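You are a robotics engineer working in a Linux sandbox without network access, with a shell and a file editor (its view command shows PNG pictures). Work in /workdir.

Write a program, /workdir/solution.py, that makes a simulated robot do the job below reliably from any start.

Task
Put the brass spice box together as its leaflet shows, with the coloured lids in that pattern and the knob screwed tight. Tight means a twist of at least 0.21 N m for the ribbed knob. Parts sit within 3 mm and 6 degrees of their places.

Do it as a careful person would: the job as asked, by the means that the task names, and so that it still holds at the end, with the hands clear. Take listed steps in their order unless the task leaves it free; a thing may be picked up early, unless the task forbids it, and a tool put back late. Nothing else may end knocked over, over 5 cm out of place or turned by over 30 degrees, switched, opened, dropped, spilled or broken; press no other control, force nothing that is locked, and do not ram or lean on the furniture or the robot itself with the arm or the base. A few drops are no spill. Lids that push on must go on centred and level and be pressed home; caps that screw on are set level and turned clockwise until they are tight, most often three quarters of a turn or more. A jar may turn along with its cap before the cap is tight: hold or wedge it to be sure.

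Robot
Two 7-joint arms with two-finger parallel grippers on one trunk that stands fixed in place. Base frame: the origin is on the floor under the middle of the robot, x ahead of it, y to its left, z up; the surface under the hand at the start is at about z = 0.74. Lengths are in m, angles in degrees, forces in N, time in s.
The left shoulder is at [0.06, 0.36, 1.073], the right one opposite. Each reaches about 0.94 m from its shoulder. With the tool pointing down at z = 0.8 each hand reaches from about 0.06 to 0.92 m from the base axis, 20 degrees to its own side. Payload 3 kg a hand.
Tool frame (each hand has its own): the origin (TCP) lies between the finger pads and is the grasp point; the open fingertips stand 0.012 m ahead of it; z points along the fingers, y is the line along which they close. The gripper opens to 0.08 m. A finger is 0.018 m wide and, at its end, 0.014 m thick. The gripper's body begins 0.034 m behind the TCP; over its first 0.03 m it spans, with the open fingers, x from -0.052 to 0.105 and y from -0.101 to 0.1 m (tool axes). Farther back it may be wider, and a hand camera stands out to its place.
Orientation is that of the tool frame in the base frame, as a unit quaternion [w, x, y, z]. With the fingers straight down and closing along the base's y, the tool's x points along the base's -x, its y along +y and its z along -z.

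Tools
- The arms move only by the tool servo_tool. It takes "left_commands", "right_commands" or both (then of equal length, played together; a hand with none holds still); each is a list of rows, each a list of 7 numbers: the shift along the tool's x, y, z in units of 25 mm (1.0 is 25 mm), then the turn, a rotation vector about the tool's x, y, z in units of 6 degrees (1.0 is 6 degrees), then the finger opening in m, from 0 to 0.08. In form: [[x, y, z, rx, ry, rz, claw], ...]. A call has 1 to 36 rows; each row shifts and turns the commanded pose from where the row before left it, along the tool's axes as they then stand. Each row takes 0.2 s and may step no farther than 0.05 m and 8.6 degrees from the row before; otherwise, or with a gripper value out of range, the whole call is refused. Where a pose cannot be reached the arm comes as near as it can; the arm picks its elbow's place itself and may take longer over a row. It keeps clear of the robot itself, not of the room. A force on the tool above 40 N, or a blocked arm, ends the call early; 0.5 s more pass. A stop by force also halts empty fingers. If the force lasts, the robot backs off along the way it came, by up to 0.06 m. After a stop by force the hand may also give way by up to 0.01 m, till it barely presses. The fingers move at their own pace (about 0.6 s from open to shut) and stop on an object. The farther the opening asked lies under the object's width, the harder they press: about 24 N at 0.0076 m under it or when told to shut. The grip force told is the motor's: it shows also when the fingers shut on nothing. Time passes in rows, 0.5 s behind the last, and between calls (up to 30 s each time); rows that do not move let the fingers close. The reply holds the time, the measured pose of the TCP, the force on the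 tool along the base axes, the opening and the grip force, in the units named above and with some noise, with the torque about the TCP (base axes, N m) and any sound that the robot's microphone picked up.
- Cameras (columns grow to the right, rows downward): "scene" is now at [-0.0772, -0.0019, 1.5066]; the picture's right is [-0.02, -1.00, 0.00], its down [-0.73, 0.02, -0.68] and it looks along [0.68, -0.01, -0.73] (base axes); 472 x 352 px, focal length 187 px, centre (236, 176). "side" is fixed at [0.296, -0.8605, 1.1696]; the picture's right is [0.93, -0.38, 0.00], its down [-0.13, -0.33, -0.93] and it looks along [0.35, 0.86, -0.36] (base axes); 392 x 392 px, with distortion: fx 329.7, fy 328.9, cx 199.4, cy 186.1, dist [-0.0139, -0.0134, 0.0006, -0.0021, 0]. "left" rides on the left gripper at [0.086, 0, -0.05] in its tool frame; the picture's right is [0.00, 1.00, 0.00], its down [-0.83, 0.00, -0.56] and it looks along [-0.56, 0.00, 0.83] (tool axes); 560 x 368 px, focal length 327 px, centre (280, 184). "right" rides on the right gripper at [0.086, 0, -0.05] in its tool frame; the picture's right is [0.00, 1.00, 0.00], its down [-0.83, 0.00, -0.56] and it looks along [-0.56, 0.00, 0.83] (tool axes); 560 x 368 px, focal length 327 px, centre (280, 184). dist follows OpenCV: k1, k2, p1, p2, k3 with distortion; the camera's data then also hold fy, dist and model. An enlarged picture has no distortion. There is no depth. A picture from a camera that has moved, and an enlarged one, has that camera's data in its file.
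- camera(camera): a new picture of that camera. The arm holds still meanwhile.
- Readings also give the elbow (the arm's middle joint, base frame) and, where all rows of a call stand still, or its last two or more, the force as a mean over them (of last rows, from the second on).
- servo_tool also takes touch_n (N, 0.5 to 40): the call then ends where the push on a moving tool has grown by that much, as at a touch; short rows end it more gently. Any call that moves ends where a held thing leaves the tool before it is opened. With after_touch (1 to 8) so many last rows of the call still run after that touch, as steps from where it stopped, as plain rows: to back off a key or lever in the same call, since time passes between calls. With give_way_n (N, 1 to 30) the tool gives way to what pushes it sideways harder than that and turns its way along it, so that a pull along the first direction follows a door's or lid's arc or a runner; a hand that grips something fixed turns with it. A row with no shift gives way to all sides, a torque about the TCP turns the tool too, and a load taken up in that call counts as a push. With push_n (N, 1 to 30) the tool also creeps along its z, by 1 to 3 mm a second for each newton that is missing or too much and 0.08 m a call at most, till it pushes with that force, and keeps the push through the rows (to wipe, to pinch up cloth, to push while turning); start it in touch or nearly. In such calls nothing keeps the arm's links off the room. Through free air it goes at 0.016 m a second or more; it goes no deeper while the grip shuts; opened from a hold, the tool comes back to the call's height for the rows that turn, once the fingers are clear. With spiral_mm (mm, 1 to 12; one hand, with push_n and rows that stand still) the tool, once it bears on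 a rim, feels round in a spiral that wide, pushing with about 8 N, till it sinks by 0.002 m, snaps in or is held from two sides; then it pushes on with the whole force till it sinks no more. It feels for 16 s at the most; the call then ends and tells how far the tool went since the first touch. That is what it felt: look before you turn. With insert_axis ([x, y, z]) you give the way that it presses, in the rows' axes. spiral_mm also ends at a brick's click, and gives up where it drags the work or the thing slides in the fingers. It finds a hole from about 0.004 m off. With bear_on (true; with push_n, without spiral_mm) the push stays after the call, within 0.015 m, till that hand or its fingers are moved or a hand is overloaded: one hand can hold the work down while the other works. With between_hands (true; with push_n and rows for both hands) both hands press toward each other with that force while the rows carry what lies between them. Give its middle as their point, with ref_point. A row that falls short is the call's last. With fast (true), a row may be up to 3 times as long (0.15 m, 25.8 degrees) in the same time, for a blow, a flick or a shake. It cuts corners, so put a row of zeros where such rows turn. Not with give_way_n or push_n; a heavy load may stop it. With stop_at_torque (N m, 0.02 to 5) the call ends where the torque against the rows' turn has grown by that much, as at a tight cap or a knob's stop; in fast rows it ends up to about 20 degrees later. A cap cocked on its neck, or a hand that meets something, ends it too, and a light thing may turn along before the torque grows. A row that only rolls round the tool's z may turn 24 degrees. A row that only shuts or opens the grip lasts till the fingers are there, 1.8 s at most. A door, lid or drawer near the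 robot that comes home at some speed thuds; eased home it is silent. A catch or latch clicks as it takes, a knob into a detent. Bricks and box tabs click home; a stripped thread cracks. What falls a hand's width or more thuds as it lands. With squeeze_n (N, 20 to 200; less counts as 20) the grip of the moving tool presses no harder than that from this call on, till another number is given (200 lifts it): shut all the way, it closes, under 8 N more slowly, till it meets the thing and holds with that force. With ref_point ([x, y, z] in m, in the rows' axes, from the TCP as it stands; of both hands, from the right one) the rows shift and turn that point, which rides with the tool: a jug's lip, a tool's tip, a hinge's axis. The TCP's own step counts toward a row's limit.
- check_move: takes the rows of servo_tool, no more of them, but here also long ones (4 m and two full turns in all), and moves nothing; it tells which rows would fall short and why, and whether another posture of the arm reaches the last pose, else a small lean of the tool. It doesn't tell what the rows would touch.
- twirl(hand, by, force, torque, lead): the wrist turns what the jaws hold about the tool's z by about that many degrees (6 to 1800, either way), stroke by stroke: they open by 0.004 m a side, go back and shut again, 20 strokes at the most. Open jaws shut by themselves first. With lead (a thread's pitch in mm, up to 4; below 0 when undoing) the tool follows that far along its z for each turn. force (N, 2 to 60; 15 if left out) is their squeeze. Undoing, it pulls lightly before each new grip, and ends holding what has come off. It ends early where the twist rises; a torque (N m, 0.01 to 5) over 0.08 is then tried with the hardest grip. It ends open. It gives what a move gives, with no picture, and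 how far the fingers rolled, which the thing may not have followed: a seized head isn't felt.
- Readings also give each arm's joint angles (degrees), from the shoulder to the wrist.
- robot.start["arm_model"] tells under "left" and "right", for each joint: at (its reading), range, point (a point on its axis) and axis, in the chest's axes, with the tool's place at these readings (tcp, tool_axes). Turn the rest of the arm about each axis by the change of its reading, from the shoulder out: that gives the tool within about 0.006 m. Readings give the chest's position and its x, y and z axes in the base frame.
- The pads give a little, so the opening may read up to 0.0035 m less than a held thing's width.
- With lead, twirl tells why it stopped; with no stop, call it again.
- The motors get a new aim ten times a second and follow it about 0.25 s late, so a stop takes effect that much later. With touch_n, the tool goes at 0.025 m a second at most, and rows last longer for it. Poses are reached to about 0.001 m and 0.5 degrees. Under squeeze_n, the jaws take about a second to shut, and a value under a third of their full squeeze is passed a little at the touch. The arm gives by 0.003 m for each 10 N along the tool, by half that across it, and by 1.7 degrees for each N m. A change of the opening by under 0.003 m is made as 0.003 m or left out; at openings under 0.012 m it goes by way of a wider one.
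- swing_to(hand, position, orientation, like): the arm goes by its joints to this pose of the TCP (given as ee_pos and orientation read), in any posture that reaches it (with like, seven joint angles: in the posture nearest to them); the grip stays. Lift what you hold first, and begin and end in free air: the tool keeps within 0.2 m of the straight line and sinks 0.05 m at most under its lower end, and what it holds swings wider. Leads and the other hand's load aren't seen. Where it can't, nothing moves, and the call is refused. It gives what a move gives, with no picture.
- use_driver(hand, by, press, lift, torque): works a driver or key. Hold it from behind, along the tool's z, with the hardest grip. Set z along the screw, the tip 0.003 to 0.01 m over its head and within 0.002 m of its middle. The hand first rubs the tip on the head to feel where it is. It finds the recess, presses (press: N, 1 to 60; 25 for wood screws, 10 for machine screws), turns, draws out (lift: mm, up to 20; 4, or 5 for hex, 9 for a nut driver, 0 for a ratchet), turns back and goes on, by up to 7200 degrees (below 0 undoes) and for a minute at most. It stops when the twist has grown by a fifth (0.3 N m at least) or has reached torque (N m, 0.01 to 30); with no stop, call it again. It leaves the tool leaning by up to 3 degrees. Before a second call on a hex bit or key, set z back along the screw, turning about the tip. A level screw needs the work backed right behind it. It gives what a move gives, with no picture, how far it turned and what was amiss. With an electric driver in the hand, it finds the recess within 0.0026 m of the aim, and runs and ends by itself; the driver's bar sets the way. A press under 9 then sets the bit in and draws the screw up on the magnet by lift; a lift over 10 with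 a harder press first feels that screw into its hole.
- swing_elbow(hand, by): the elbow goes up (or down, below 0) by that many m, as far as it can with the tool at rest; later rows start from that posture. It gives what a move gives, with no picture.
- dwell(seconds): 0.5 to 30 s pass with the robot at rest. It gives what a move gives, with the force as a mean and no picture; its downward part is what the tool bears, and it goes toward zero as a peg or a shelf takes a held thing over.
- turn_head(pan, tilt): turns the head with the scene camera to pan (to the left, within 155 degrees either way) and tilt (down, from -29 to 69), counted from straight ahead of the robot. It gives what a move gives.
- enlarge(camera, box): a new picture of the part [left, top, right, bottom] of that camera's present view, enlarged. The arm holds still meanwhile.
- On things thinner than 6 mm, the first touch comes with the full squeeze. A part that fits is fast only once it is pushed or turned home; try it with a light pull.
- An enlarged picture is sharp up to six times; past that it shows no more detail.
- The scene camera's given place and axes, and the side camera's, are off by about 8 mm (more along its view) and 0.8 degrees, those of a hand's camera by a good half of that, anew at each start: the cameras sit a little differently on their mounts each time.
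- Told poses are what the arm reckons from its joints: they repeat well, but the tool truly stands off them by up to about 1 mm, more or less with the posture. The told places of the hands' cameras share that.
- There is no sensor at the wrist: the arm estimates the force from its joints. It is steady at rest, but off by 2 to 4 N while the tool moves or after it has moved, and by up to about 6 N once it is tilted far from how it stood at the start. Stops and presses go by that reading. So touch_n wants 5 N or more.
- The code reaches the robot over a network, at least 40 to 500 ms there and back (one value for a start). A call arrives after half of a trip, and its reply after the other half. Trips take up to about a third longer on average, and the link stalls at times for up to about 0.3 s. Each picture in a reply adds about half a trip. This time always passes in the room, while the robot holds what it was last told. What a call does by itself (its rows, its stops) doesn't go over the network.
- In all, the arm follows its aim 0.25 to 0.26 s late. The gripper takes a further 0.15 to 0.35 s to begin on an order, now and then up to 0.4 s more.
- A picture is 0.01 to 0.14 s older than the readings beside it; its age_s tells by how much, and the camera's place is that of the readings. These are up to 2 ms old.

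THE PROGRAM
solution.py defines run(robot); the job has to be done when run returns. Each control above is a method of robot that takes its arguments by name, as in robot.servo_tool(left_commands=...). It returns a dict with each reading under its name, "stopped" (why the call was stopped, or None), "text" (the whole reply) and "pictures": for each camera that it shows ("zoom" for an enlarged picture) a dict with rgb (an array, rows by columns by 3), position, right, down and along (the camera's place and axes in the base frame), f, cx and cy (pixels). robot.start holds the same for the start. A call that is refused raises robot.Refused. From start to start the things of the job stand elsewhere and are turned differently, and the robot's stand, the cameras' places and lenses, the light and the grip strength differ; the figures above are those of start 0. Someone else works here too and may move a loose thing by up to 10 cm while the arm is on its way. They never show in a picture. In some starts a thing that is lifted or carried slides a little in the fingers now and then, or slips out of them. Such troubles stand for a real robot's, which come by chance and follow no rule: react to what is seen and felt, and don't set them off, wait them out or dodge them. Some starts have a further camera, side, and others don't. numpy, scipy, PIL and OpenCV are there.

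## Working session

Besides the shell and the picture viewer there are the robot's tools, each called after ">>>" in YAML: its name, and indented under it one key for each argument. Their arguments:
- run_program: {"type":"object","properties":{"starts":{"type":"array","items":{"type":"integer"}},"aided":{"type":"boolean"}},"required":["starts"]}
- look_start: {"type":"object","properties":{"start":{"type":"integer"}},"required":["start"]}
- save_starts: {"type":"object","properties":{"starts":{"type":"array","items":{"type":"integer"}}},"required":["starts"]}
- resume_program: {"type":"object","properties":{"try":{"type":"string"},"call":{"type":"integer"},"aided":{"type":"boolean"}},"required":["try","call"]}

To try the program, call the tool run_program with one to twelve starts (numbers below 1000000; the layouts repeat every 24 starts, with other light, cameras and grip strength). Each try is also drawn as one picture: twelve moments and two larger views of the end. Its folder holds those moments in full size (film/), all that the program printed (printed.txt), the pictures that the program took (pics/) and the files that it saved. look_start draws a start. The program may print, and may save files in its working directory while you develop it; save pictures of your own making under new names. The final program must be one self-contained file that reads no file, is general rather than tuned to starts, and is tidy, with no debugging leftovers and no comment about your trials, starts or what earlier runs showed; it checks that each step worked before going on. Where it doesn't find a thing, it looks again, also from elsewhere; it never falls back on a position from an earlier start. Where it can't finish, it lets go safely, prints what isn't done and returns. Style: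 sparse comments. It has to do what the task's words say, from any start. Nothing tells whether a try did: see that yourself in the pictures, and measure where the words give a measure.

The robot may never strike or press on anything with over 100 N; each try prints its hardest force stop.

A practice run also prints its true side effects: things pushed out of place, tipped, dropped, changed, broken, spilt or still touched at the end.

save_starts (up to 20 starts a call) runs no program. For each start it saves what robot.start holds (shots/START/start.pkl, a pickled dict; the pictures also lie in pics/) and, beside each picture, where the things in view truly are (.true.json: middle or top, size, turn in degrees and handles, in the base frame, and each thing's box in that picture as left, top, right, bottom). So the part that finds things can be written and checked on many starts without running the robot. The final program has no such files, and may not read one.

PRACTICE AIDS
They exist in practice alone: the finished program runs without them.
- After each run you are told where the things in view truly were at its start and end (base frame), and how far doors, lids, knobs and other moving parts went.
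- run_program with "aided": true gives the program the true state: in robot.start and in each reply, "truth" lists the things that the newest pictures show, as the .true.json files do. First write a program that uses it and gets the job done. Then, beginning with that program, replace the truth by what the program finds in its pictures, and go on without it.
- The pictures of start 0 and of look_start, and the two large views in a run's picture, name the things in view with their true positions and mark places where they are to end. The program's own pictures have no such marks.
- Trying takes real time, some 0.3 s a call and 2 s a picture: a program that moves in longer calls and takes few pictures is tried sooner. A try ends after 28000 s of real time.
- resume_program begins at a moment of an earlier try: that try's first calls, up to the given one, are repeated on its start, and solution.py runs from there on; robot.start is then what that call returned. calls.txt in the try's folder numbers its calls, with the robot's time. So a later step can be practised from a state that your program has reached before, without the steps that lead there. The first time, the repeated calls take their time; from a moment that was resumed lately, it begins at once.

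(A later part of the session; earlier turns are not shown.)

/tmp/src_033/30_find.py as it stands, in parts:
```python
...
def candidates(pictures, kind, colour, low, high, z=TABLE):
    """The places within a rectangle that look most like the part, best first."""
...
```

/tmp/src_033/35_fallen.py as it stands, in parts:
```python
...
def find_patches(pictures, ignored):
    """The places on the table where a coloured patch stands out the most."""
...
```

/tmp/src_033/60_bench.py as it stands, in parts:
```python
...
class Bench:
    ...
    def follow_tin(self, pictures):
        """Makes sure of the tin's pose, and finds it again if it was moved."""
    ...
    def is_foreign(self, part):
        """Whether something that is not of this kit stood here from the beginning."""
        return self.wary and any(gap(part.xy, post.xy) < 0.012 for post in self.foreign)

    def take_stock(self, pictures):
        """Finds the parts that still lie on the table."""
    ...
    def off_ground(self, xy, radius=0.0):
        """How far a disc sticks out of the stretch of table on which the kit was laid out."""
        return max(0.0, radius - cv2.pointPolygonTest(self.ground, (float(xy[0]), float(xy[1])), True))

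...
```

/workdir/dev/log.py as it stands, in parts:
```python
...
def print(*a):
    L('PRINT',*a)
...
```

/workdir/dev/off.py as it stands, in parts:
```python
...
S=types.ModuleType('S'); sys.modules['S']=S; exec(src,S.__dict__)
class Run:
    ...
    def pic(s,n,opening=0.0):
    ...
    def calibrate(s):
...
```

```bash
cd /workdir; cp /tmp/sol_033.py solution.py; for s in 123 125 134 122; do echo == $s; grep -h "TEST\|PRINT" runs/037_start$s/log.txt | sed 's/^\[[0-9]* [0-9]*s\] //; s/TEST //; s/it sank and bears ag/ok/' | cut -c1-200; done
```

```text
== 123
r2 a180 touch [-2.1 -0.4  0.9] z0.8526 spiral [ 2.   0.4 -1.1] 7s  ok turn [ 0.1 -0.1 -0.5] F[-0.6, -0.5, 0.5]  -> ENGAGED 0.798 F[-0.6, -2.2, -4.0]
r2.5 a300 touch [ 1.2 -1.7  0.8] z0.8525 spiral [-3.   0.7  0.1] 4s  ok turn [-0.2  0.  -0.7] F[0.0, 0.1, 1.4]  -> ENGAGED 0.798 F[1.5, -0.6, -3.2]
r3 a135 touch [-1.5  2.5 -0.4] z0.8544 spiral [ 3.  -1.2 -1.5] 8s  ok turn [-0.5 -0.5 -0.7] F[-2.5, -3.1, 2.2]  -> ENGAGED 0.798 F[-1.5, -1.6, -1.8]
r0 a0 touch [ 1.  -0.6 -1.9] z0.8530 spiral [-1.1  1.1  0.1] 7s  ok turn [-0.1 -0.1 -0.5] F[-2.4, 0.3, 1.9]  -> ENGAGED 0.798 F[-1.3, -1.3, -0.8]
r2 a270 touch [-0.4 -3.  -0.3] z0.8546 spiral [-0.6  2.6 -1.6] 9s  ok turn [-0.1  0.1 -0.7] F[-1.2, -3.5, 1.6]  -> ENGAGED 0.798 F[-0.3, -1.1, -0.8]
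r2.5 a45 touch [2.  1.6 0. ] z0.8546 spiral [-0.7 -0.8 -1.2] 7s  ok turn [-1.  -0.8 -0.5] F[-4.2, 0.6, 2.1]  -> ENGAGED 0.798 F[-2.3, 0.4, -3.8]
r3 a0 touch [ 3.7 -0.1  0.3] z0.8552 spiral [-3.3  0.5 -1.4] 8s  ok turn [-0.9 -0.5 -0.8] F[-3.5, -0.8, 2.3]  -> ENGAGED 0.798 F[-1.7, -2.3, -3.2]
r1.5 a200 touch [-1.1 -0.4 -0.1] z0.8545 spiral [-3.2  0.4 -1. ] 17s  turn [ 0.2 -0.6 -0.8] F[-4.4, 0.5, 9.3]  -> LOOSE 0.795 F[-2.7, 1.3, 0.6]
r1 a180 touch [-1.4 -0.3 -0.1] z0.8549 spiral [ 2.7  0.4 -1.1] 6s  ok turn [-1.  -0.5 -0.8] F[-2.8, -1.4, 3.8]  -> ENGAGED 0.798 F[-0.2, -2.4, -2.3]
r2 a90 touch [ 0.2  1.4 -0.8] z0.8541 spiral [ 1.8 -2.1 -0.5] 8s  ok turn [-0.5 -0.1 -0.4] F[-3.0, 0.7, 2.4]  -> ENGAGED 0.799 F[-0.2, -1.6, -4.0]
r3 a225 touch [-1.8 -2.3  0.6] z0.8554 spiral [ 3.7  3.  -1.4] 8s  ok turn [-1.2 -0.4 -0.6] F[-5.0, 0.9, 3.0]  -> ENGAGED 0.798 F[-0.9, 0.3, -5.0]
r0 a0 touch [ 0.8  0.3 -0.5] z0.8542 spiral [ 2.5  0.8 -0.5] 5s  ok turn [-1.7 -0.3 -0.5] F[-6.7, -1.9, 1.9]  -> ENGAGED 0.798 F[-2.2, -3.7, -3.8]
r1 a270 touch [ 1.  -1.1 -0.6] z0.8544 spiral [ 1.4  2.  -0.2] 5s  ok turn [-1.4 -1.  -0.7] F[-2.9, -3.1, 5.1]  -> ENGAGED 0.798 F[-1.1, -3.5, -2.4]
r3 a90 touch [0.5 3.1 1.2] z0.8560 spiral [-0.7 -3.3 -1.8] 8s  ok turn [-0.2  0.  -0.5] F[-0.3, -1.4, -0.5]  -> ENGAGED 0.798 F[1.1, -0.7, -1.7]
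r2 a0 touch [ 2.4 -0.5  0. ] z0.8546 spiral [-2.9 -1.  -0.4] 6s  ok turn [-0.2  0.1 -0.7] F[-0.9, 0.2, 1.4]  -> ENGAGED 0.799 F[-1.9, -0.9, -3.4]
== 125
r2 a180 touch [-1.7 -0.2 -1.2] z0.8515 spiral [ 3.5  2.6 -0.6] 9s  ok turn [ 0.3  0.  -0.5] F[-1.3, 2.0, -1.0]  -> ENGAGED 0.798 F[-0.5, 1.7, -6.5]
r2.5 a300 touch [ 1.6 -2.8 -0.6] z0.8522 spiral [-2.2  1.4 -1.2] 12s  ok turn [ 0.5  0.1 -0.5] F[-0.2, 0.6, -0.6]  -> ENGAGED 0.798 F[-0.1, 0.2, -5.6]
r3 a135 touch [-1.4  1.8  0.4] z0.8526 spiral [ 0.7 -0.1 -0.9] 5s  ok turn [ 0.2  0.2 -0.5] F[-0.1, -0.5, -0.1]  -> ENGAGED 0.797 F[0.0, -1.1, -5.0]
r0 a0 touch [ 0.8 -0.1 -1. ] z0.8520 spiral [ 1.  -0.8  0.1] 4s  ok turn [ 0.   0.5 -0.5] F[-0.9, 1.2, -0.2]  -> ENGAGED 0.798 F[-0.2, -0.3, -4.4]
r2 a270 touch [ 0.7 -1.5  0.1] z0.8526 spiral [-1.3  1.2 -0.2] 3s  ok turn [0.6 0.  0. ] F[4.1, 0.6, -1.4]  -> ENGAGED 0.798 F[0.9, 0.4, -4.1]
r2.5 a45 touch [1.9 0.7 0.1] z0.8527 spiral [-1.8 -2.1 -0.2] 6s  ok turn [ 0.4  0.3 -0.2] F[3.2, 0.8, -0.6]  -> ENGAGED 0.798 F[0.3, 0.7, -4.7]
r3 a0 touch [3.6 0.3 1.4] z0.8542 spiral [-2.7 -0.8 -1. ] 8s  ok turn [ 0.3  0.3 -0.5] F[0.2, 0.9, 0.1]  -> ENGAGED 0.798 F[1.6, 0.9, -5.4]
r1.5 a200 touch [-0.8 -0.6 -0.2] z0.8547 spiral [ 3.7  1.6 -1.5] 8s  ok turn [ 0.1 -0.4 -0.5] F[-1.3, 0.6, 0.1]  -> ENGAGED 0.798 F[-0.6, 1.4, -4.9]
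r1 a180 touch [-0.9 -0.4 -1.6] z0.8537 spiral [-1.4 -1.  -0.2] 8s  ok turn [ 0.5 -0.4 -0.7] F[1.4, 1.0, -0.9]  -> ENGAGED 0.798 F[0.8, 1.0, -5.6]
r2 a90 touch [-0.2  1.9 -0. ] z0.8550 spiral [ 2.6 -0.4 -1.2] 8s  ok turn [-0.1 -0.1 -0.7] F[-0.8, -0.6, 0.3]  -> ENGAGED 0.798 F[0.2, 0.3, -5.4]
r3 a225 touch [-1.9 -2.3  0.4] z0.8555 spiral [ 4.9  1.8 -1.6] 9s  ok turn [-0.1 -0.2 -0.6] F[-0.7, 1.3, 0.0]  -> ENGAGED 0.798 F[0.0, 0.9, -5.3]
r0 a0 touch [-0.  -0.3  0.1] z0.8555 spiral [ 1.8  0.6 -1.4] 6s  ok turn [-0.1 -0.4 -0.5] F[-3.8, 0.6, 0.5]  -> ENGAGED 0.798 F[-1.4, 0.1, -5.0]
r1 a270 touch [ 0.1 -1.3  0.6] z0.8558 spiral [ 1.7  0.9 -1.1] 7s  ok turn [ 0.  -0.1 -0.9] F[-0.8, 0.2, -1.1]  -> ENGAGED 0.798 F[0.9, 0.4, -6.3]
r3 a90 touch [0.3 2.7 1. ] z0.8563 spiral [-0.7 -1.3 -1.1] 9s  ok turn [-0.2 -0.2 -0.6] F[-1.8, 1.9, 0.7]  -> ENGAGED 0.798 F[1.6, 0.5, -4.9]
r2 a0 touch [ 2.6 -0.1 -1.7] z0.8554 spiral [-1.6  0.8 -0.1] 4s  ok turn [ 0.2 -0.1 -0.5] F[-1.1, 1.8, 0.8]  -> ENGAGED 0.798 F[-0.2, 1.4, -4.0]
== 134
PRINT Looking again, as the cover is not where it was seen.
r2 a180 touch [-3.2  0.2 -2.8] z0.8525 spiral [ 2.8  0.5 -0.3] 17s  turn [0.9 0.8 0. ] F[2.1, 0.3, 7.8]  -> LOOSE 0.795 F[0.7, -1.9, -0.1]
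PRINT the right hand finds no clear way
== 122
r2 a180 touch [-2.1 -0.4  1.4] z0.8523 spiral [ 2.4  0.6 -1.3] 8s  ok turn [ 0.2  0.2 -0.4] F[0.0, 1.0, -0.7]  -> ENGAGED 0.798 F[0.2, 1.9, -5.1]
r2.5 a300 touch [ 1.4 -2.1  1.8] z0.8532 spiral [-3.7  2.3 -1.4] 10s  ok turn [ 1.9  0.3 -0.2] F[2.4, -0.1, 0.2]  -> ENGAGED 0.798 F[0.7, 1.0, -6.0]
r3 a135 touch [-1.7  2.   2. ] z0.8533 spiral [ 1.6  0.1 -1. ] 6s  ok turn [ 0.2 -0.1 -0.5] F[-0.2, -1.6, -0.7]  -> ENGAGED 0.798 F[-0.2, -0.7, -6.4]
r0 a0 touch [ 0.4 -0.2 -1. ] z0.8522 spiral [-0.4 -1.7  0.2] 6s  ok turn [ 1.1  1.  -0.7] F[0.7, 3.0, -0.2]  -> ENGAGED 0.798 F[-1.0, 2.9, -5.7]
r2 a270 touch [ 0.1 -2.5  0.6] z0.8539 spiral [-1.1  1.9 -1.6] 6s  ok turn [1.2 0.5 0.4] F[0.7, 2.6, 2.2]  -> ENGAGED 0.798 F[0.0, 2.1, -3.4]
r2.5 a45 touch [ 0.9  1.4 -0.6] z0.8527 spiral [-3.4 -1.  -0.2] 10s  ok turn [ 0.2 -0.1 -0.5] F[-0.6, -0.1, -0.5]  -> ENGAGED 0.798 F[-2.6, 0.3, -4.8]
r3 a0 touch [ 3.6 -0.3  0.9] z0.8543 spiral [-2.6 -0.2 -1.5] 8s  ok turn [ 0.8  0.  -0.5] F[-1.1, 0.3, 0.6]  -> ENGAGED 0.798 F[-1.0, 1.2, -5.3]
r1.5 a200 touch [-0.6 -0.5  0. ] z0.8531 spiral [ 1.2  0.6 -0.2] 4s  ok turn [ 0.2  0.3 -0.5] F[-1.4, 0.1, 1.7]  -> ENGAGED 0.797 F[-0.4, 2.4, -2.5]
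r1 a180 touch [-0.1  0.1  0.2] z0.8533 spiral [-0.7  1.2 -0.1] 11s  ok turn [ 0.4 -0.2 -0.5] F[-0.7, 1.4, 0.3]  -> ENGAGED 0.798 F[0.6, 0.1, -4.2]
r2 a90 touch [0.5 2.2 0. ] z0.8531 spiral [-1.  -1.8  0.2] 6s  ok turn [ 0.4  0.1 -0.8] F[-0.4, -0.6, 1.7]  -> ENGAGED 0.798 F[-0.9, 2.6, -2.4]
r3 a225 touch [-1.6 -2.1  1.4] z0.8549 spiral [ 2.6  3.8 -1.5] 9s  ok turn [-0.5 -0.2 -0.8] F[-0.8, -0.6, -0.2]  -> ENGAGED 0.798 F[-1.0, -1.2, -4.1]
r0 a0 touch [0.7 0.3 0.1] z0.8536 spiral [1.1 0.8 0. ] 5s  ok turn [ 0.1  0.  -0.8] F[-2.1, 0.2, 2.8]  -> ENGAGED 0.798 F[-2.6, -1.1, -1.6]
r1 a270 touch [ 0.8 -1.1  0.3] z0.8538 spiral [-2.1 -1.7 -0.1] 7s  ok turn [ 0.4  0.1 -0.6] F[2.7, 2.5, -0.3]  -> ENGAGED 0.798 F[0.6, 0.6, -4.9]
r3 a90 touch [1.  2.5 1.5] z0.8550 spiral [ 2.2 -0.1 -0.8] 6s  ok turn [ 0.  -0.2 -0.4] F[-0.7, -2.1, 1.2]  -> ENGAGED 0.798 F[-3.1, -1.3, -5.4]
r2 a0 touch [ 1.7 -0.1 -0.8] z0.8546 spiral [-3.1  0.4  0.1] 4s  ok turn [ 0.  -0.5 -0.7] F[1.1, -1.4, 1.3]  -> ENGAGED 0.798 F[-0.2, 0.6, -4.9]
```

```bash
cd /workdir; grep -B6 -A3 "passed its limit" runs/037_start125/log.txt | cut -c1-190; cd dev; python - <<'E'
from off import *
np.set_printoptions(precision=3,suppress=True,linewidth=150)
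R=Run('034_start133'); b=R.calibrate(); print('foreign',len(b.foreign),b.wary)
b.tin.contents=tuple(b.steps[:-1])
for k,n0 in enumerate((672,700,729,785,841,869,897,963)):
    i=R.N.index(n0); P=[R.pic(n) for n in R.N[i:i+6]]
    b.follow_tin(P); b.take_stock(P)
    C=S.candidates(P,'knob','brass',*S.WORKSPACE)
    print(n0,'loose',[(p.xy,round(p.score,2)) for p in b.loose],'cands',[(p.xy,round(p.score,2),int(b.is_foreign(p))) for p in C[:4]])
    import itertools
    print('    patches',[(q[:2],round(b.off_ground(q),2)) for q in itertools.islice(S.find_patches(b.overview,b.foreign),9)])
    if k==0: b.mistaken.append(b.loose[0])
E
```

```text
[118 156s]   locate tin (0.5790 0.0076 0.7391 -82.4 0.0 0.0) moved [-0.   0.5 -0.9] score 0.50 like 0.28 T[err -1.0 -0.4 dz -0.9 tilt 0]
[118 156s]   locate cover (0.5784 0.0067 0.7609 -82.4 0.0 0.0) moved [-0.6 -0.9 -0.1] score 0.72 like 0.16 T[err -1.6 -1.3 dz -1.1 tilt 0]
[122 162s]     l {'touch_n': 7} (0.5756 0.0069 0.8515 11.8 0.0 -0.1) F [-0.5, 0.9, 0.3] tz 0.04 op 0.0292 | stopped in row 8 (left hand): the force on the tool changed by as much as was aske
[123 171s]     l {'push_n': 6, 'spiral_mm': 3} (0.5791 0.0095 0.8509 11.7 0.0 -0.3) F [0.3, 0.5, -0.5] tz 0.01 op 0.0292 | stopped in row 3 (left hand): it sank and bears again, or is held f
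[124 173s]     l {'stop_at_torque': 0.42} (0.5794 0.0095 0.8504 -168.1 0.1 -0.1) F [-1.3, 2.0, -1.0] tz 0.03 op 0.0292 | None
[127 175s] TEST r2 a180 touch [-1.7 -0.2 -1.2] z0.8515 spiral [ 3.5  2.6 -0.6] 9s  it sank and bears ag turn [ 0.3  0.  -0.5] F[-1.3, 2.0, -1.0]  -> ENGAGED 0.798 F[-0.5, 1.7, -6.5]
[133 185s]     r {'touch_n': 8} (0.5795 -0.0904 0.8110 -90.0 -0.2 78.2) F [1.6, 0.0, 1.6] tz 0.12 op 0.0065 | stopped in row 6 (right hand): the force on the tool passed its limit at 40 N (t
[134 186s]     r {'touch_n': 11} (0.5792 -0.0896 0.8113 -89.8 -0.2 78.3) F [0.5, -0.6, 0.6] tz -0.07 op 0.0 | stopped in row 3 (right hand): the force on the tool changed by as much as was a
[135 188s]     r {'push_n': 12, 'bear_on': True} (0.5792 -0.0893 0.8111 -89.5 -0.4 78.3) F [0.4, -2.1, 12.2] tz -0.01 op 0.0 | None
[137 193s]     l {'touch_n': 7} (0.5795 0.0090 0.8616 52.0 0.3 -0.3) F [-0.8, -0.2, -2.3] tz -0.03 op 0.0292 | None
foreign 225 True
672 loose [(array([0.334, 0.011]), np.float64(0.77))] cands [(array([ 0.811, -0.469]), np.float64(0.44), 1), (array([ 0.679, -0.493]), np.float64(0.4), 1), (array([ 0.568, -0.481]), np.float64(0.39), 1), (array([ 0.679, -0.469]), np.float64(0.36), 1)]
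    patches []
700 loose [(array([0.526, 0.449]), np.float64(0.55))] cands [(array([0.334, 0.008]), np.float64(0.75), 0), (array([ 0.817, -0.469]), np.float64(0.46), 1), (array([ 0.805, -0.49 ]), np.float64(0.38), 1), (array([0.529, 0.503]), np.float64(0.37), 1)]
    patches [(array([0.336, 0.007]), 0.09), (array([0.527, 0.527]), 0.23)]
729 loose [] cands [(array([0.334, 0.008]), np.float64(0.75), 0), (array([ 0.814, -0.463]), np.float64(0.44), 1), (array([ 0.673, -0.511]), np.float64(0.43), 1), (array([ 0.682, -0.487]), np.float64(0.42), 1)]
    patches [(array([0.335, 0.006]), 0.09), (array([0.502, 0.485]), 0.2)]
785 loose [] cands [(array([0.334, 0.008]), np.float64(0.78), 0), (array([ 0.817, -0.475]), np.float64(0.46), 1), (array([ 0.679, -0.502]), np.float64(0.36), 1), (array([0.475, 0.476]), np.float64(0.35), 0)]
    patches [(array([0.334, 0.005]), 0.09), (array([0.484, 0.479]), 0.21)]
841 loose [] cands [(array([0.334, 0.011]), np.float64(0.81), 0), (array([ 0.811, -0.472]), np.float64(0.45), 1), (array([ 0.679, -0.496]), np.float64(0.41), 1), (array([ 0.568, -0.481]), np.float64(0.38), 1)]
    patches [(array([0.336, 0.004]), 0.09)]
869 loose [(array([0.529, 0.44 ]), np.float64(0.53))] cands [(array([0.334, 0.011]), np.float64(0.71), 0), (array([ 0.817, -0.469]), np.float64(0.44), 1), (array([0.523, 0.497]), np.float64(0.43), 1), (array([0.505, 0.476]), np.float64(0.38), 0)]
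    patches [(array([0.336, 0.007]), 0.09), (array([0.483, 0.493]), 0.22), (array([0.524, 0.527]), 0.23)]
897 loose [] cands [(array([0.334, 0.008]), np.float64(0.86), 0), (array([ 0.673, -0.511]), np.float64(0.43), 1), (array([ 0.814, -0.463]), np.float64(0.42), 1), (array([ 0.682, -0.487]), np.float64(0.41), 1)]
    patches [(array([0.334, 0.008]), 0.09)]
963 loose [] cands [(array([0.334, 0.011]), np.float64(0.75), 0), (array([ 0.817, -0.469]), np.float64(0.47), 1), (array([ 0.679, -0.502]), np.float64(0.35), 1), (array([ 0.568, -0.493]), np.float64(0.34), 1)]
    patches [(array([0.337, 0.005]), 0.09), (array([0.535, 0.434]), 0.14), (array([0.349, 0.538]), 0.34), (array([0.405, 0.501]), 0.28)]
```

```bash
cd /workdir && cmp solution.py /tmp/sol_033.py && echo same && wc -l solution.py && ls dev/src && diff -r dev/src /tmp/src_033 && echo srcsame
```

```text
same
1879 solution.py
00_head.py
10_picture.py
20_fit.py
30_find.py
35_fallen.py
40_calibrate.py
45_clear.py
50_arm.py
60_bench.py
65_plan.py
70_job.py
srcsame
```

```bash
cd /workdir && cat dev/ed.py && cat dev/mk.sh && wc -l dev/src/*.py
```

```text
def sub(f,a,b):
    s=open(f).read(); assert s.count(a)==1,(f,a,s.count(a)); open(f,'w').write(s.replace(a,b))
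def between(f,a,b,new):
    s=open(f).read(); i=s.index(a); j=s.index(b,i); open(f,'w').write(s[:i]+new+s[j:])
H,PI,FI,FD,CA,CL,A,B,P,J=['/workdir/dev/src/'+n+'.py' for n in '00_head 10_picture 20_fit 30_find 40_calibrate 45_clear 50_arm 60_bench 65_plan 70_job'.split()]
#!/bin/bash
# usage: mk.sh extra-files...   (builds solution.py)
cd /workdir/dev; cat src/*.py "$@" > ../solution.py; python -c "import ast;ast.parse(open('../solution.py').read())"
  222 dev/src/00_head.py
   85 dev/src/10_picture.py
  203 dev/src/20_fit.py
  164 dev/src/30_find.py
  112 dev/src/35_fallen.py
   47 dev/src/40_calibrate.py
   65 dev/src/45_clear.py
  210 dev/src/50_arm.py
  160 dev/src/60_bench.py
  189 dev/src/65_plan.py
  422 dev/src/70_job.py
 1879 total
```

```bash
cd /workdir && cat dev/src/00_head.py dev/src/50_arm.py
```

```text
"""Assembles the brass spice box after its leaflet."""
import itertools
from collections import Counter
from contextlib import suppress
from dataclasses import dataclass, replace
from functools import cached_property

import cv2
import numpy as np
from scipy.ndimage import minimum_filter1d
from scipy.optimize import least_squares
from scipy.spatial.transform import Rotation

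TABLE = 0.74
WORKSPACE = ((0.22, -0.58), (1.02, 0.58))
FINGERTIP = 0.012
DOWN = np.diag([-1.0, 1.0, -1.0])

SEAT_PITCH = 0.056
SEAT_TOP = 0.011
TIN_FLOOR = 0.004
TIN_SHOULDER = 0.022
GLASS_TOP = 0.0386
BOSS_TOP = 0.051
STUD_TOP = 0.068


@dataclass(frozen=True)
class Shape:
    """A turned part. Its profile is (radius, height), edges (radius, height, arc), walls (radius, foot, top)."""
    profile: tuple
    edges: tuple = ()
    walls: tuple = ()
    grip_width: float = 0.0
    grip_height: float = 0.0

    @cached_property
    def radius(self):
        return max(radius for radius, _ in self.profile)

    @property
    def height(self):
        return self.profile[-1][1]

    @property
    def waist(self):
        return np.mean([height for radius, height in self.profile if radius == self.radius])

    def depth(self, height, lean):
        """How far the part hangs below a point of its axis when it leans."""
        cos, sin = unit(lean)
        return max(radius * abs(sin) + (height - z) * cos for radius, z in self.profile)


STUD = ((0.011, GLASS_TOP), (0.011, BOSS_TOP), (0.0046, BOSS_TOP), (0.0046, STUD_TOP))
SHAPES = {
    "tin": Shape(((0.097, 0.0), (0.097, 0.031)),
                 ((0.089, 0.031, "all"), (0.091, 0.031, "all"), (0.0925, 0.0285, "all"), (0.0965, 0.0235, "all"),
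                  (0.0965, 0.001, "near"), (0.089, TIN_FLOOR, "far"))),
    "seat": Shape(((0.0245, 0.0), (0.0245, SEAT_TOP)),
                  ((0.023, SEAT_TOP, "near"), (0.0216, 0.0096, "far"), (0.0245, SEAT_TOP, "all"),
                   (0.0216, TIN_FLOOR, "far"), (0.0245, TIN_FLOOR, "near"))),
    "cup": Shape(((0.021, 0.0), (0.021, 0.034)),
                 ((0.021, 0.034, "all"), (0.0186, 0.034, "all"), (0.021, 0.0008, "near")),
                 ((0.021, 0.002, 0.032),), 0.042, 0.021),
    "lid": Shape(((0.018, 0.0), (0.018, 0.0055), (0.021, 0.0055), (0.021, 0.0088), (0.0063, 0.0098), (0.0063, 0.020)),
                 ((0.0209, 0.0088, "far"), (0.0207, 0.0058, "near"), (0.0059, 0.0197, "far"), (0.0059, 0.010, "near"),
                  (0.0176, 0.0002, "under")), ((0.0063, 0.012, 0.018),), 0.0125, 0.012),
    "cover": Shape(((0.0975, 0.0), (0.0975, GLASS_TOP), *STUD),
                   ((0.0852, GLASS_TOP, "all"), (0.094, GLASS_TOP, "all"), (0.0968, 0.0015, "near"),
                    (0.0966, 0.032, "near"), (0.011, BOSS_TOP, "all"), (0.011, GLASS_TOP, "near")),
                   ((0.011, 0.041, 0.050),), 0.022, 0.0405),
    "stud": Shape(STUD, ((0.011, BOSS_TOP, "all"), (0.011, GLASS_TOP, "near"), (0.003, STUD_TOP, "far")),
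                  ((0.011, 0.041, 0.050), (0.0038, 0.053, 0.066))),
    "washer": Shape(((0.0166, 0.0), (0.0166, 0.007)),
                    ((0.0166, 0.0063, "all"), (0.0166, 0.0, "near"), (0.0045, 0.007, "all"), (0.0045, 0.0, "under")),
                    (), 0.033, 0.002),
    "knob": Shape(((0.009, 0.0), (0.009, 0.010), (0.012, 0.010), (0.0155, 0.016), (0.0155, 0.023), (0.012, 0.028)),
                  ((0.012, 0.028, "all"), (0.009, 0.0, "near"), (0.012, 0.010, "under")),
                  ((0.0153, 0.016, 0.023), (0.0089, 0.001, 0.008)), 0.031, 0.011),
    "post": Shape(((0.009, 0.0), (0.009, 0.008))),
}
SHAPES["rim"] = SHAPES["tin"]
SHAPES["band"] = Shape(SHAPES["cup"].profile, tuple((0.021, z / 1000, "front") for z in range(19, 30)))
LID_COLOURS = ("white", "red", "green", "blue")


def unit(angle):
    a = np.radians(angle)
    return np.stack([np.cos(a), np.sin(a)], -1)


def heading(vector):
    return np.degrees(np.arctan2(vector[1], vector[0]))


def wrap(angle, period=360):
    return (angle + period / 2) % period - period / 2


def gap(a, b):
    return float(np.hypot(a[0] - b[0], a[1] - b[1]))


def ramp(value, low, high):
    return np.clip((value - low) / (high - low), 0, 1)


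def pose(position, yaw=0.0, lean=(0.0, 0.0)):
    """Position, yaw, and the lean of the downward axis toward x and y (degrees)."""
    return np.array([*position, yaw, *lean], float)


def turn_of(p):
    lean = Rotation.from_rotvec([p[5], -p[4], 0], degrees=True)
    return (lean * Rotation.from_euler("z", p[3], degrees=True)).as_matrix()


def tool_axes(p):
    return turn_of(p) @ DOWN


def pose_from(position, turn, near_yaw):
    down = -turn[:, 2]
    sideways = np.hypot(down[0], down[1])
    lean = down[:2] / max(sideways, 1e-9) * np.degrees(np.arctan2(sideways, -down[2]))
    yaw = heading((turn_of(pose(position, 0, lean)).T @ turn)[:, 0])
    return pose(position, near_yaw + wrap(yaw - near_yaw), lean)


def placed(points, p):
    return p[:3] + points @ turn_of(p).T


def shifted(p, shift):
    return p + np.r_[shift, np.zeros(6 - len(shift))]


def raised(p, height):
    return shifted(p, (0, 0, height))


def backed(p, distance):
    return shifted(p, -distance * tool_axes(p)[:, 2])


def turned(p, angle):
    return shifted(p, (0, 0, 0, angle))


def ring(radius, height, count=24):
    return np.c_[radius * unit(np.arange(count) * 360 / count), np.full(count, height)]


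def box_corners(xs, ys, zs):
    return np.stack(np.meshgrid(xs, ys, zs, indexing="ij"), -1).reshape(-1, 3).astype(float)


@dataclass(eq=False)
class Part:
    """A part of the kit; its pose is that of the middle of its foot."""
    kind: str
    colour: str
    pose: np.ndarray
    score: float = 0.0
    contents: tuple = ()
    odd_width: float = 0.0

    @property
    def shape(self):
        return SHAPES[self.kind]

    @property
    def grip_width(self):
        return self.odd_width or self.shape.grip_width

    @property
    def xy(self):
        return self.pose[:2]

    @property
    def lean(self):
        return np.hypot(*self.pose[4:])

    def on_axis(self, height):
        return placed(np.array([0, 0, height]), self.pose)

    @property
    def middle(self):
        return self.on_axis(self.shape.height / 2)

    @property
    def lowest(self):
        return self.pose[2] - self.shape.depth(0, self.lean)

    def leaning(self, yaw):
        """The lean in the upright plane with this heading."""
        down = tool_axes(self.pose)[:, 2]
        return heading((-down[2], down[:2] @ unit(yaw)))

    def __str__(self):
        return self.kind if self.colour == "brass" else f"{self.colour} {self.kind}"

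    def moved(self, new_pose):
        return replace(self, pose=np.array(new_pose, float))

    def at(self, xy):
        return self.moved([*xy, *self.pose[2:]])

    def holding(self, inner):
        """A part given in this one's frame, as it stands in the base frame."""
        return inner.moved(pose(placed(inner.pose[:3], self.pose), self.pose[3]))

    def outermost(self):
        """The ring that stands out when looking at the tin: its own rim or its cover."""
        covers = [self.holding(inner) for inner in self.contents if inner.kind == "cover"]
        return covers[0] if covers else Part("rim", "brass", self.pose)


SEATS = np.vstack([[0, 0], SEAT_PITCH * unit(np.arange(6) * 60)])


class Mishap(Exception):
    """Something did not go as planned."""


def path_through(poses, step, turn=8.4):
    path = [poses[0]]
    for goal in poses[1:]:
        change = goal - path[-1]
        count = int(max(np.linalg.norm(change[:3]) / step, (abs(change[3]) + np.hypot(*change[4:])) / turn)) + 1
        path += list(path[-1] + change * np.arange(1, count + 1)[:, None] / count)
    return path


def frame_of(p):
    return np.vstack([np.c_[turn_of(p), p[:3]], [0, 0, 0, 1]])


def pose_of(frame, near_yaw):
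    return pose_from(frame[:3, 3], frame[:3, :3], near_yaw)


class Grip:
    """How a part sits between the fingers."""

    def __init__(self, part, tool):
        self.part = part
        self.frame = np.linalg.inv(frame_of(tool)) @ frame_of(pose(part.pose[:3], tool[3], part.pose[4:]))
        self.seeming = None

    def part_at(self, tool):
        return self.part.moved(pose_of(frame_of(tool) @ self.frame, tool[3]))

    def tool_for(self, foot, yaw):
        return pose_of(frame_of(pose(foot, yaw)) @ np.linalg.inv(self.frame), yaw)

    def points(self):
        """The part's underside in the tool's axes."""
        return (self.frame[:3, 3] + disc(self.part.shape.radius, 0) @ self.frame[:3, :3].T) @ DOWN

    def remember(self, picture):
        """Notes how the part looks in this grip, so that only changes count later."""
        seen = fit_held(picture, self.part_at(picture.tool))
        self.seeming = np.linalg.inv(frame_of(picture.tool)) @ frame_of(seen.pose) if seen.score > 0.5 else self.frame

    def follow(self, picture):
        """Takes up a slide or a swing in the fingers that is larger than the noise of the fit."""
        if self.seeming is None:
            return
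        tool = frame_of(picture.tool)
        expected = pose_of(tool @ self.seeming, picture.tool[3])
        seen = fit_held(picture, self.part.moved(expected))
        change = seen.pose - expected
        swung = np.hypot(*change[:2]) > 0.003 or np.hypot(*change[4:]) > 7
        if seen.score > 0.4 and (swung or abs(change[2]) > 0.002):
            change *= [swung, swung, 1, 0, swung, swung]
            seeming = np.linalg.inv(tool) @ frame_of(expected + change)
            self.frame, self.seeming = seeming @ np.linalg.inv(self.seeming) @ self.frame, seeming


class Arm:
    FLANGE, WRIST_OFFSET, STRETCH = 0.207, 0.088, 0.7194
    ROLL_RANGE = (-194, 104)

    def __init__(self, robot, side, readings):
        self.robot, self.side, self.readings = robot, side, readings
        self.sign = 1 if side == "left" else -1
        self.shoulder = np.array([0.06, 0.36 * self.sign, 1.073])
        self.parking = pose((0.4, 0.45 * self.sign, 1.05))
        self.posture, self.claw = list(self.read("joint angles")), min(self.read("opening"), 0.08)
        self.mount, self.tint = np.zeros(6), None
        self.grip = self.gripped_at = self.gripped_from = None

    def read(self, name):
        return self.readings[f"{self.side}_{name}"]

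    def call(self, name, **arguments):
        try:
            reply = getattr(self.robot, name)(**arguments)
        except self.robot.Refused as refusal:
            self.readings.update(self.robot.dwell(seconds=0.5))
            raise Mishap(f"the robot refused a call: {refusal}") from refusal
        self.readings.update(reply)
        return reply

    @property
    def pose(self):
        w, x, y, z = self.read("orientation")
        position = np.array(self.read("ee_pos"))
        near_yaw = self.bearing(position) + self.sign * self.read("joint angles")[6]
        return pose_from(position, Rotation.from_quat([x, y, z, w]).as_matrix() @ DOWN, near_yaw)

    @property
    def torque(self):
        """The torque on the tool about the upright."""
        return self.read("wrist_torque")[2]

    def points(self):
        hand = hand_points(self.read("opening"))
        return np.vstack([hand, self.grip.points()]) if self.grip else hand

    def bearing(self, p):
        return heading(p[:2] - self.shoulder[:2])

    def wrist(self, p):
        """The pose of the wrist, which hangs low when the hand is tilted outward."""
        along = tool_axes(p)[:, 2]
        flange = p[:3] - self.FLANGE * along
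        outward = np.cross(along, np.cross(flange - self.shoulder, along))
        return pose(flange - self.WRIST_OFFSET * outward / np.linalg.norm(outward), self.bearing(p))

    def slack(self, p):
        """How much farther the arm could stretch from this pose."""
        return self.STRETCH - np.linalg.norm(self.wrist(p)[:3] - self.shoulder)

    def roll(self, p):
        """About where the last joint stands at this pose."""
        outward = (p[:3] - self.shoulder) @ turn_of(p)
        plain = p[3] - self.bearing(p)
        return self.sign * (plain + wrap(-heading(outward) - plain))

    def yaws(self, p, spacing):
        low, high = sorted(self.bearing(p) + self.sign * np.array(self.ROLL_RANGE))
        return np.arange(low - 30, high + 30, spacing)

    def reaches(self, p, slack=0.01):
        return self.slack(p) > slack and self.ROLL_RANGE[0] < self.roll(p) < self.ROLL_RANGE[1]

    def rows(self, path):
        rows = []
        for start, end in zip(path, path[1:]):
            axes = tool_axes(start)
            turn = Rotation.from_matrix(axes.T @ tool_axes(end)).as_rotvec(degrees=True)
            rows.append(np.r_[(end - start)[:3] @ axes / 0.025, turn / 6, self.claw].tolist())
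        return rows

    def can_pass(self, poses):
        rows = self.rows(path_through([self.pose, *poses], 0.12, 25))
        commands = {f"{self.side}_commands": rows}
        return len(rows) <= 36 and "fall short" not in self.call("check_move", **commands)["text"]

    def play(self, rows, **options):
        """Returns why the arm stopped, if it did."""
        stopped = None
        while rows and not stopped:
            stopped = self.call("servo_tool", **{f"{self.side}_commands": rows[:36]}, **options)["stopped"]
            rows = rows[36:]
        if self.grip and ("left the tool" in (stopped or "") or self.read("opening") < 0.6 * self.grip.part.grip_width):
            part, self.grip = self.grip.part, None
            raise Mishap(f"the {part} slipped out of the fingers")
        return stopped

    def move(self, *poses, step=0.04, **options):
        return self.play(self.rows(path_through([self.pose, *poses, poses[-1]], step)), **options)

    def go(self, *poses, step=0.04):
        stopped = self.move(*poses, step=step)
        if stopped or self.miss(poses[-1]) > 0.012:
            raise Mishap(f"the {self.side} arm fell short: {stopped}")

    def swing_home(self):
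        x, y, z, w = Rotation.from_matrix(tool_axes(self.parking)).as_quat().tolist()
        self.call("swing_to", hand=self.side, position=self.parking[:3].tolist(), orientation=[w, x, y, z],
                  like=self.posture)

    def miss(self, goal):
        """The distance to a pose, with a degree counted as a millimetre."""
        return np.linalg.norm((goal - self.pose) / POSE_UNITS) / 1000

    def settle(self, goal, within=0.0005):
        for _ in range(3):
            if self.miss(goal) > within:
                self.go(goal, step=0.015)

    def feel(self, goal, force=7):
        """Moves slowly to the goal or to a touch, and returns how far it stays off."""
        for touch in (force, force + 3):
            if not self.move(goal, step=0.004, touch_n=touch) or np.linalg.norm((goal - self.pose)[:3]) < 0.003:
                break
        return np.linalg.norm((goal - self.pose)[:3])

    def still(self, count, **options):
        return self.play([[0.0] * 6 + [self.claw]] * count, **options)

    def press_down(self, force, count, **options):
        self.still(count, push_n=force, insert_axis=(-tool_axes(self.pose)[2]).tolist(), **options)

    def twist(self, angle, step, lead=0.0, **options):
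        """Rolls the hand, clockwise as seen from above, after a small step ahead."""
        count = int(abs(angle) / step) + 1
        rows = [[0, 0, lead / 0.025, 0, 0, 0]] + [[0, 0, 0, 0, 0, angle / count / 6]] * count + [[0] * 6]
        return self.play([[*map(float, row), self.claw] for row in rows], **options)

    def set_claw(self, opening, **options):
        if opening != self.claw:
            self.claw, self.grip = opening, None
            self.still(2, **options)

    def close_on(self, part, **options):
        self.gripped_at, self.gripped_from = self.pose, self.claw
        self.set_claw(0.0, **options)
        if abs(self.read("opening") + 0.0015 - part.grip_width) > 0.0035:
            raise Mishap(f"the fingers did not close on the {part}")

    def look(self):
        shot = self.call("camera", camera=self.side)["pictures"][self.side]
        picture = Picture(shot, self.pose, self.read("opening"), self.mount, self.tint)
        self.tint = picture.tint
        return picture
```

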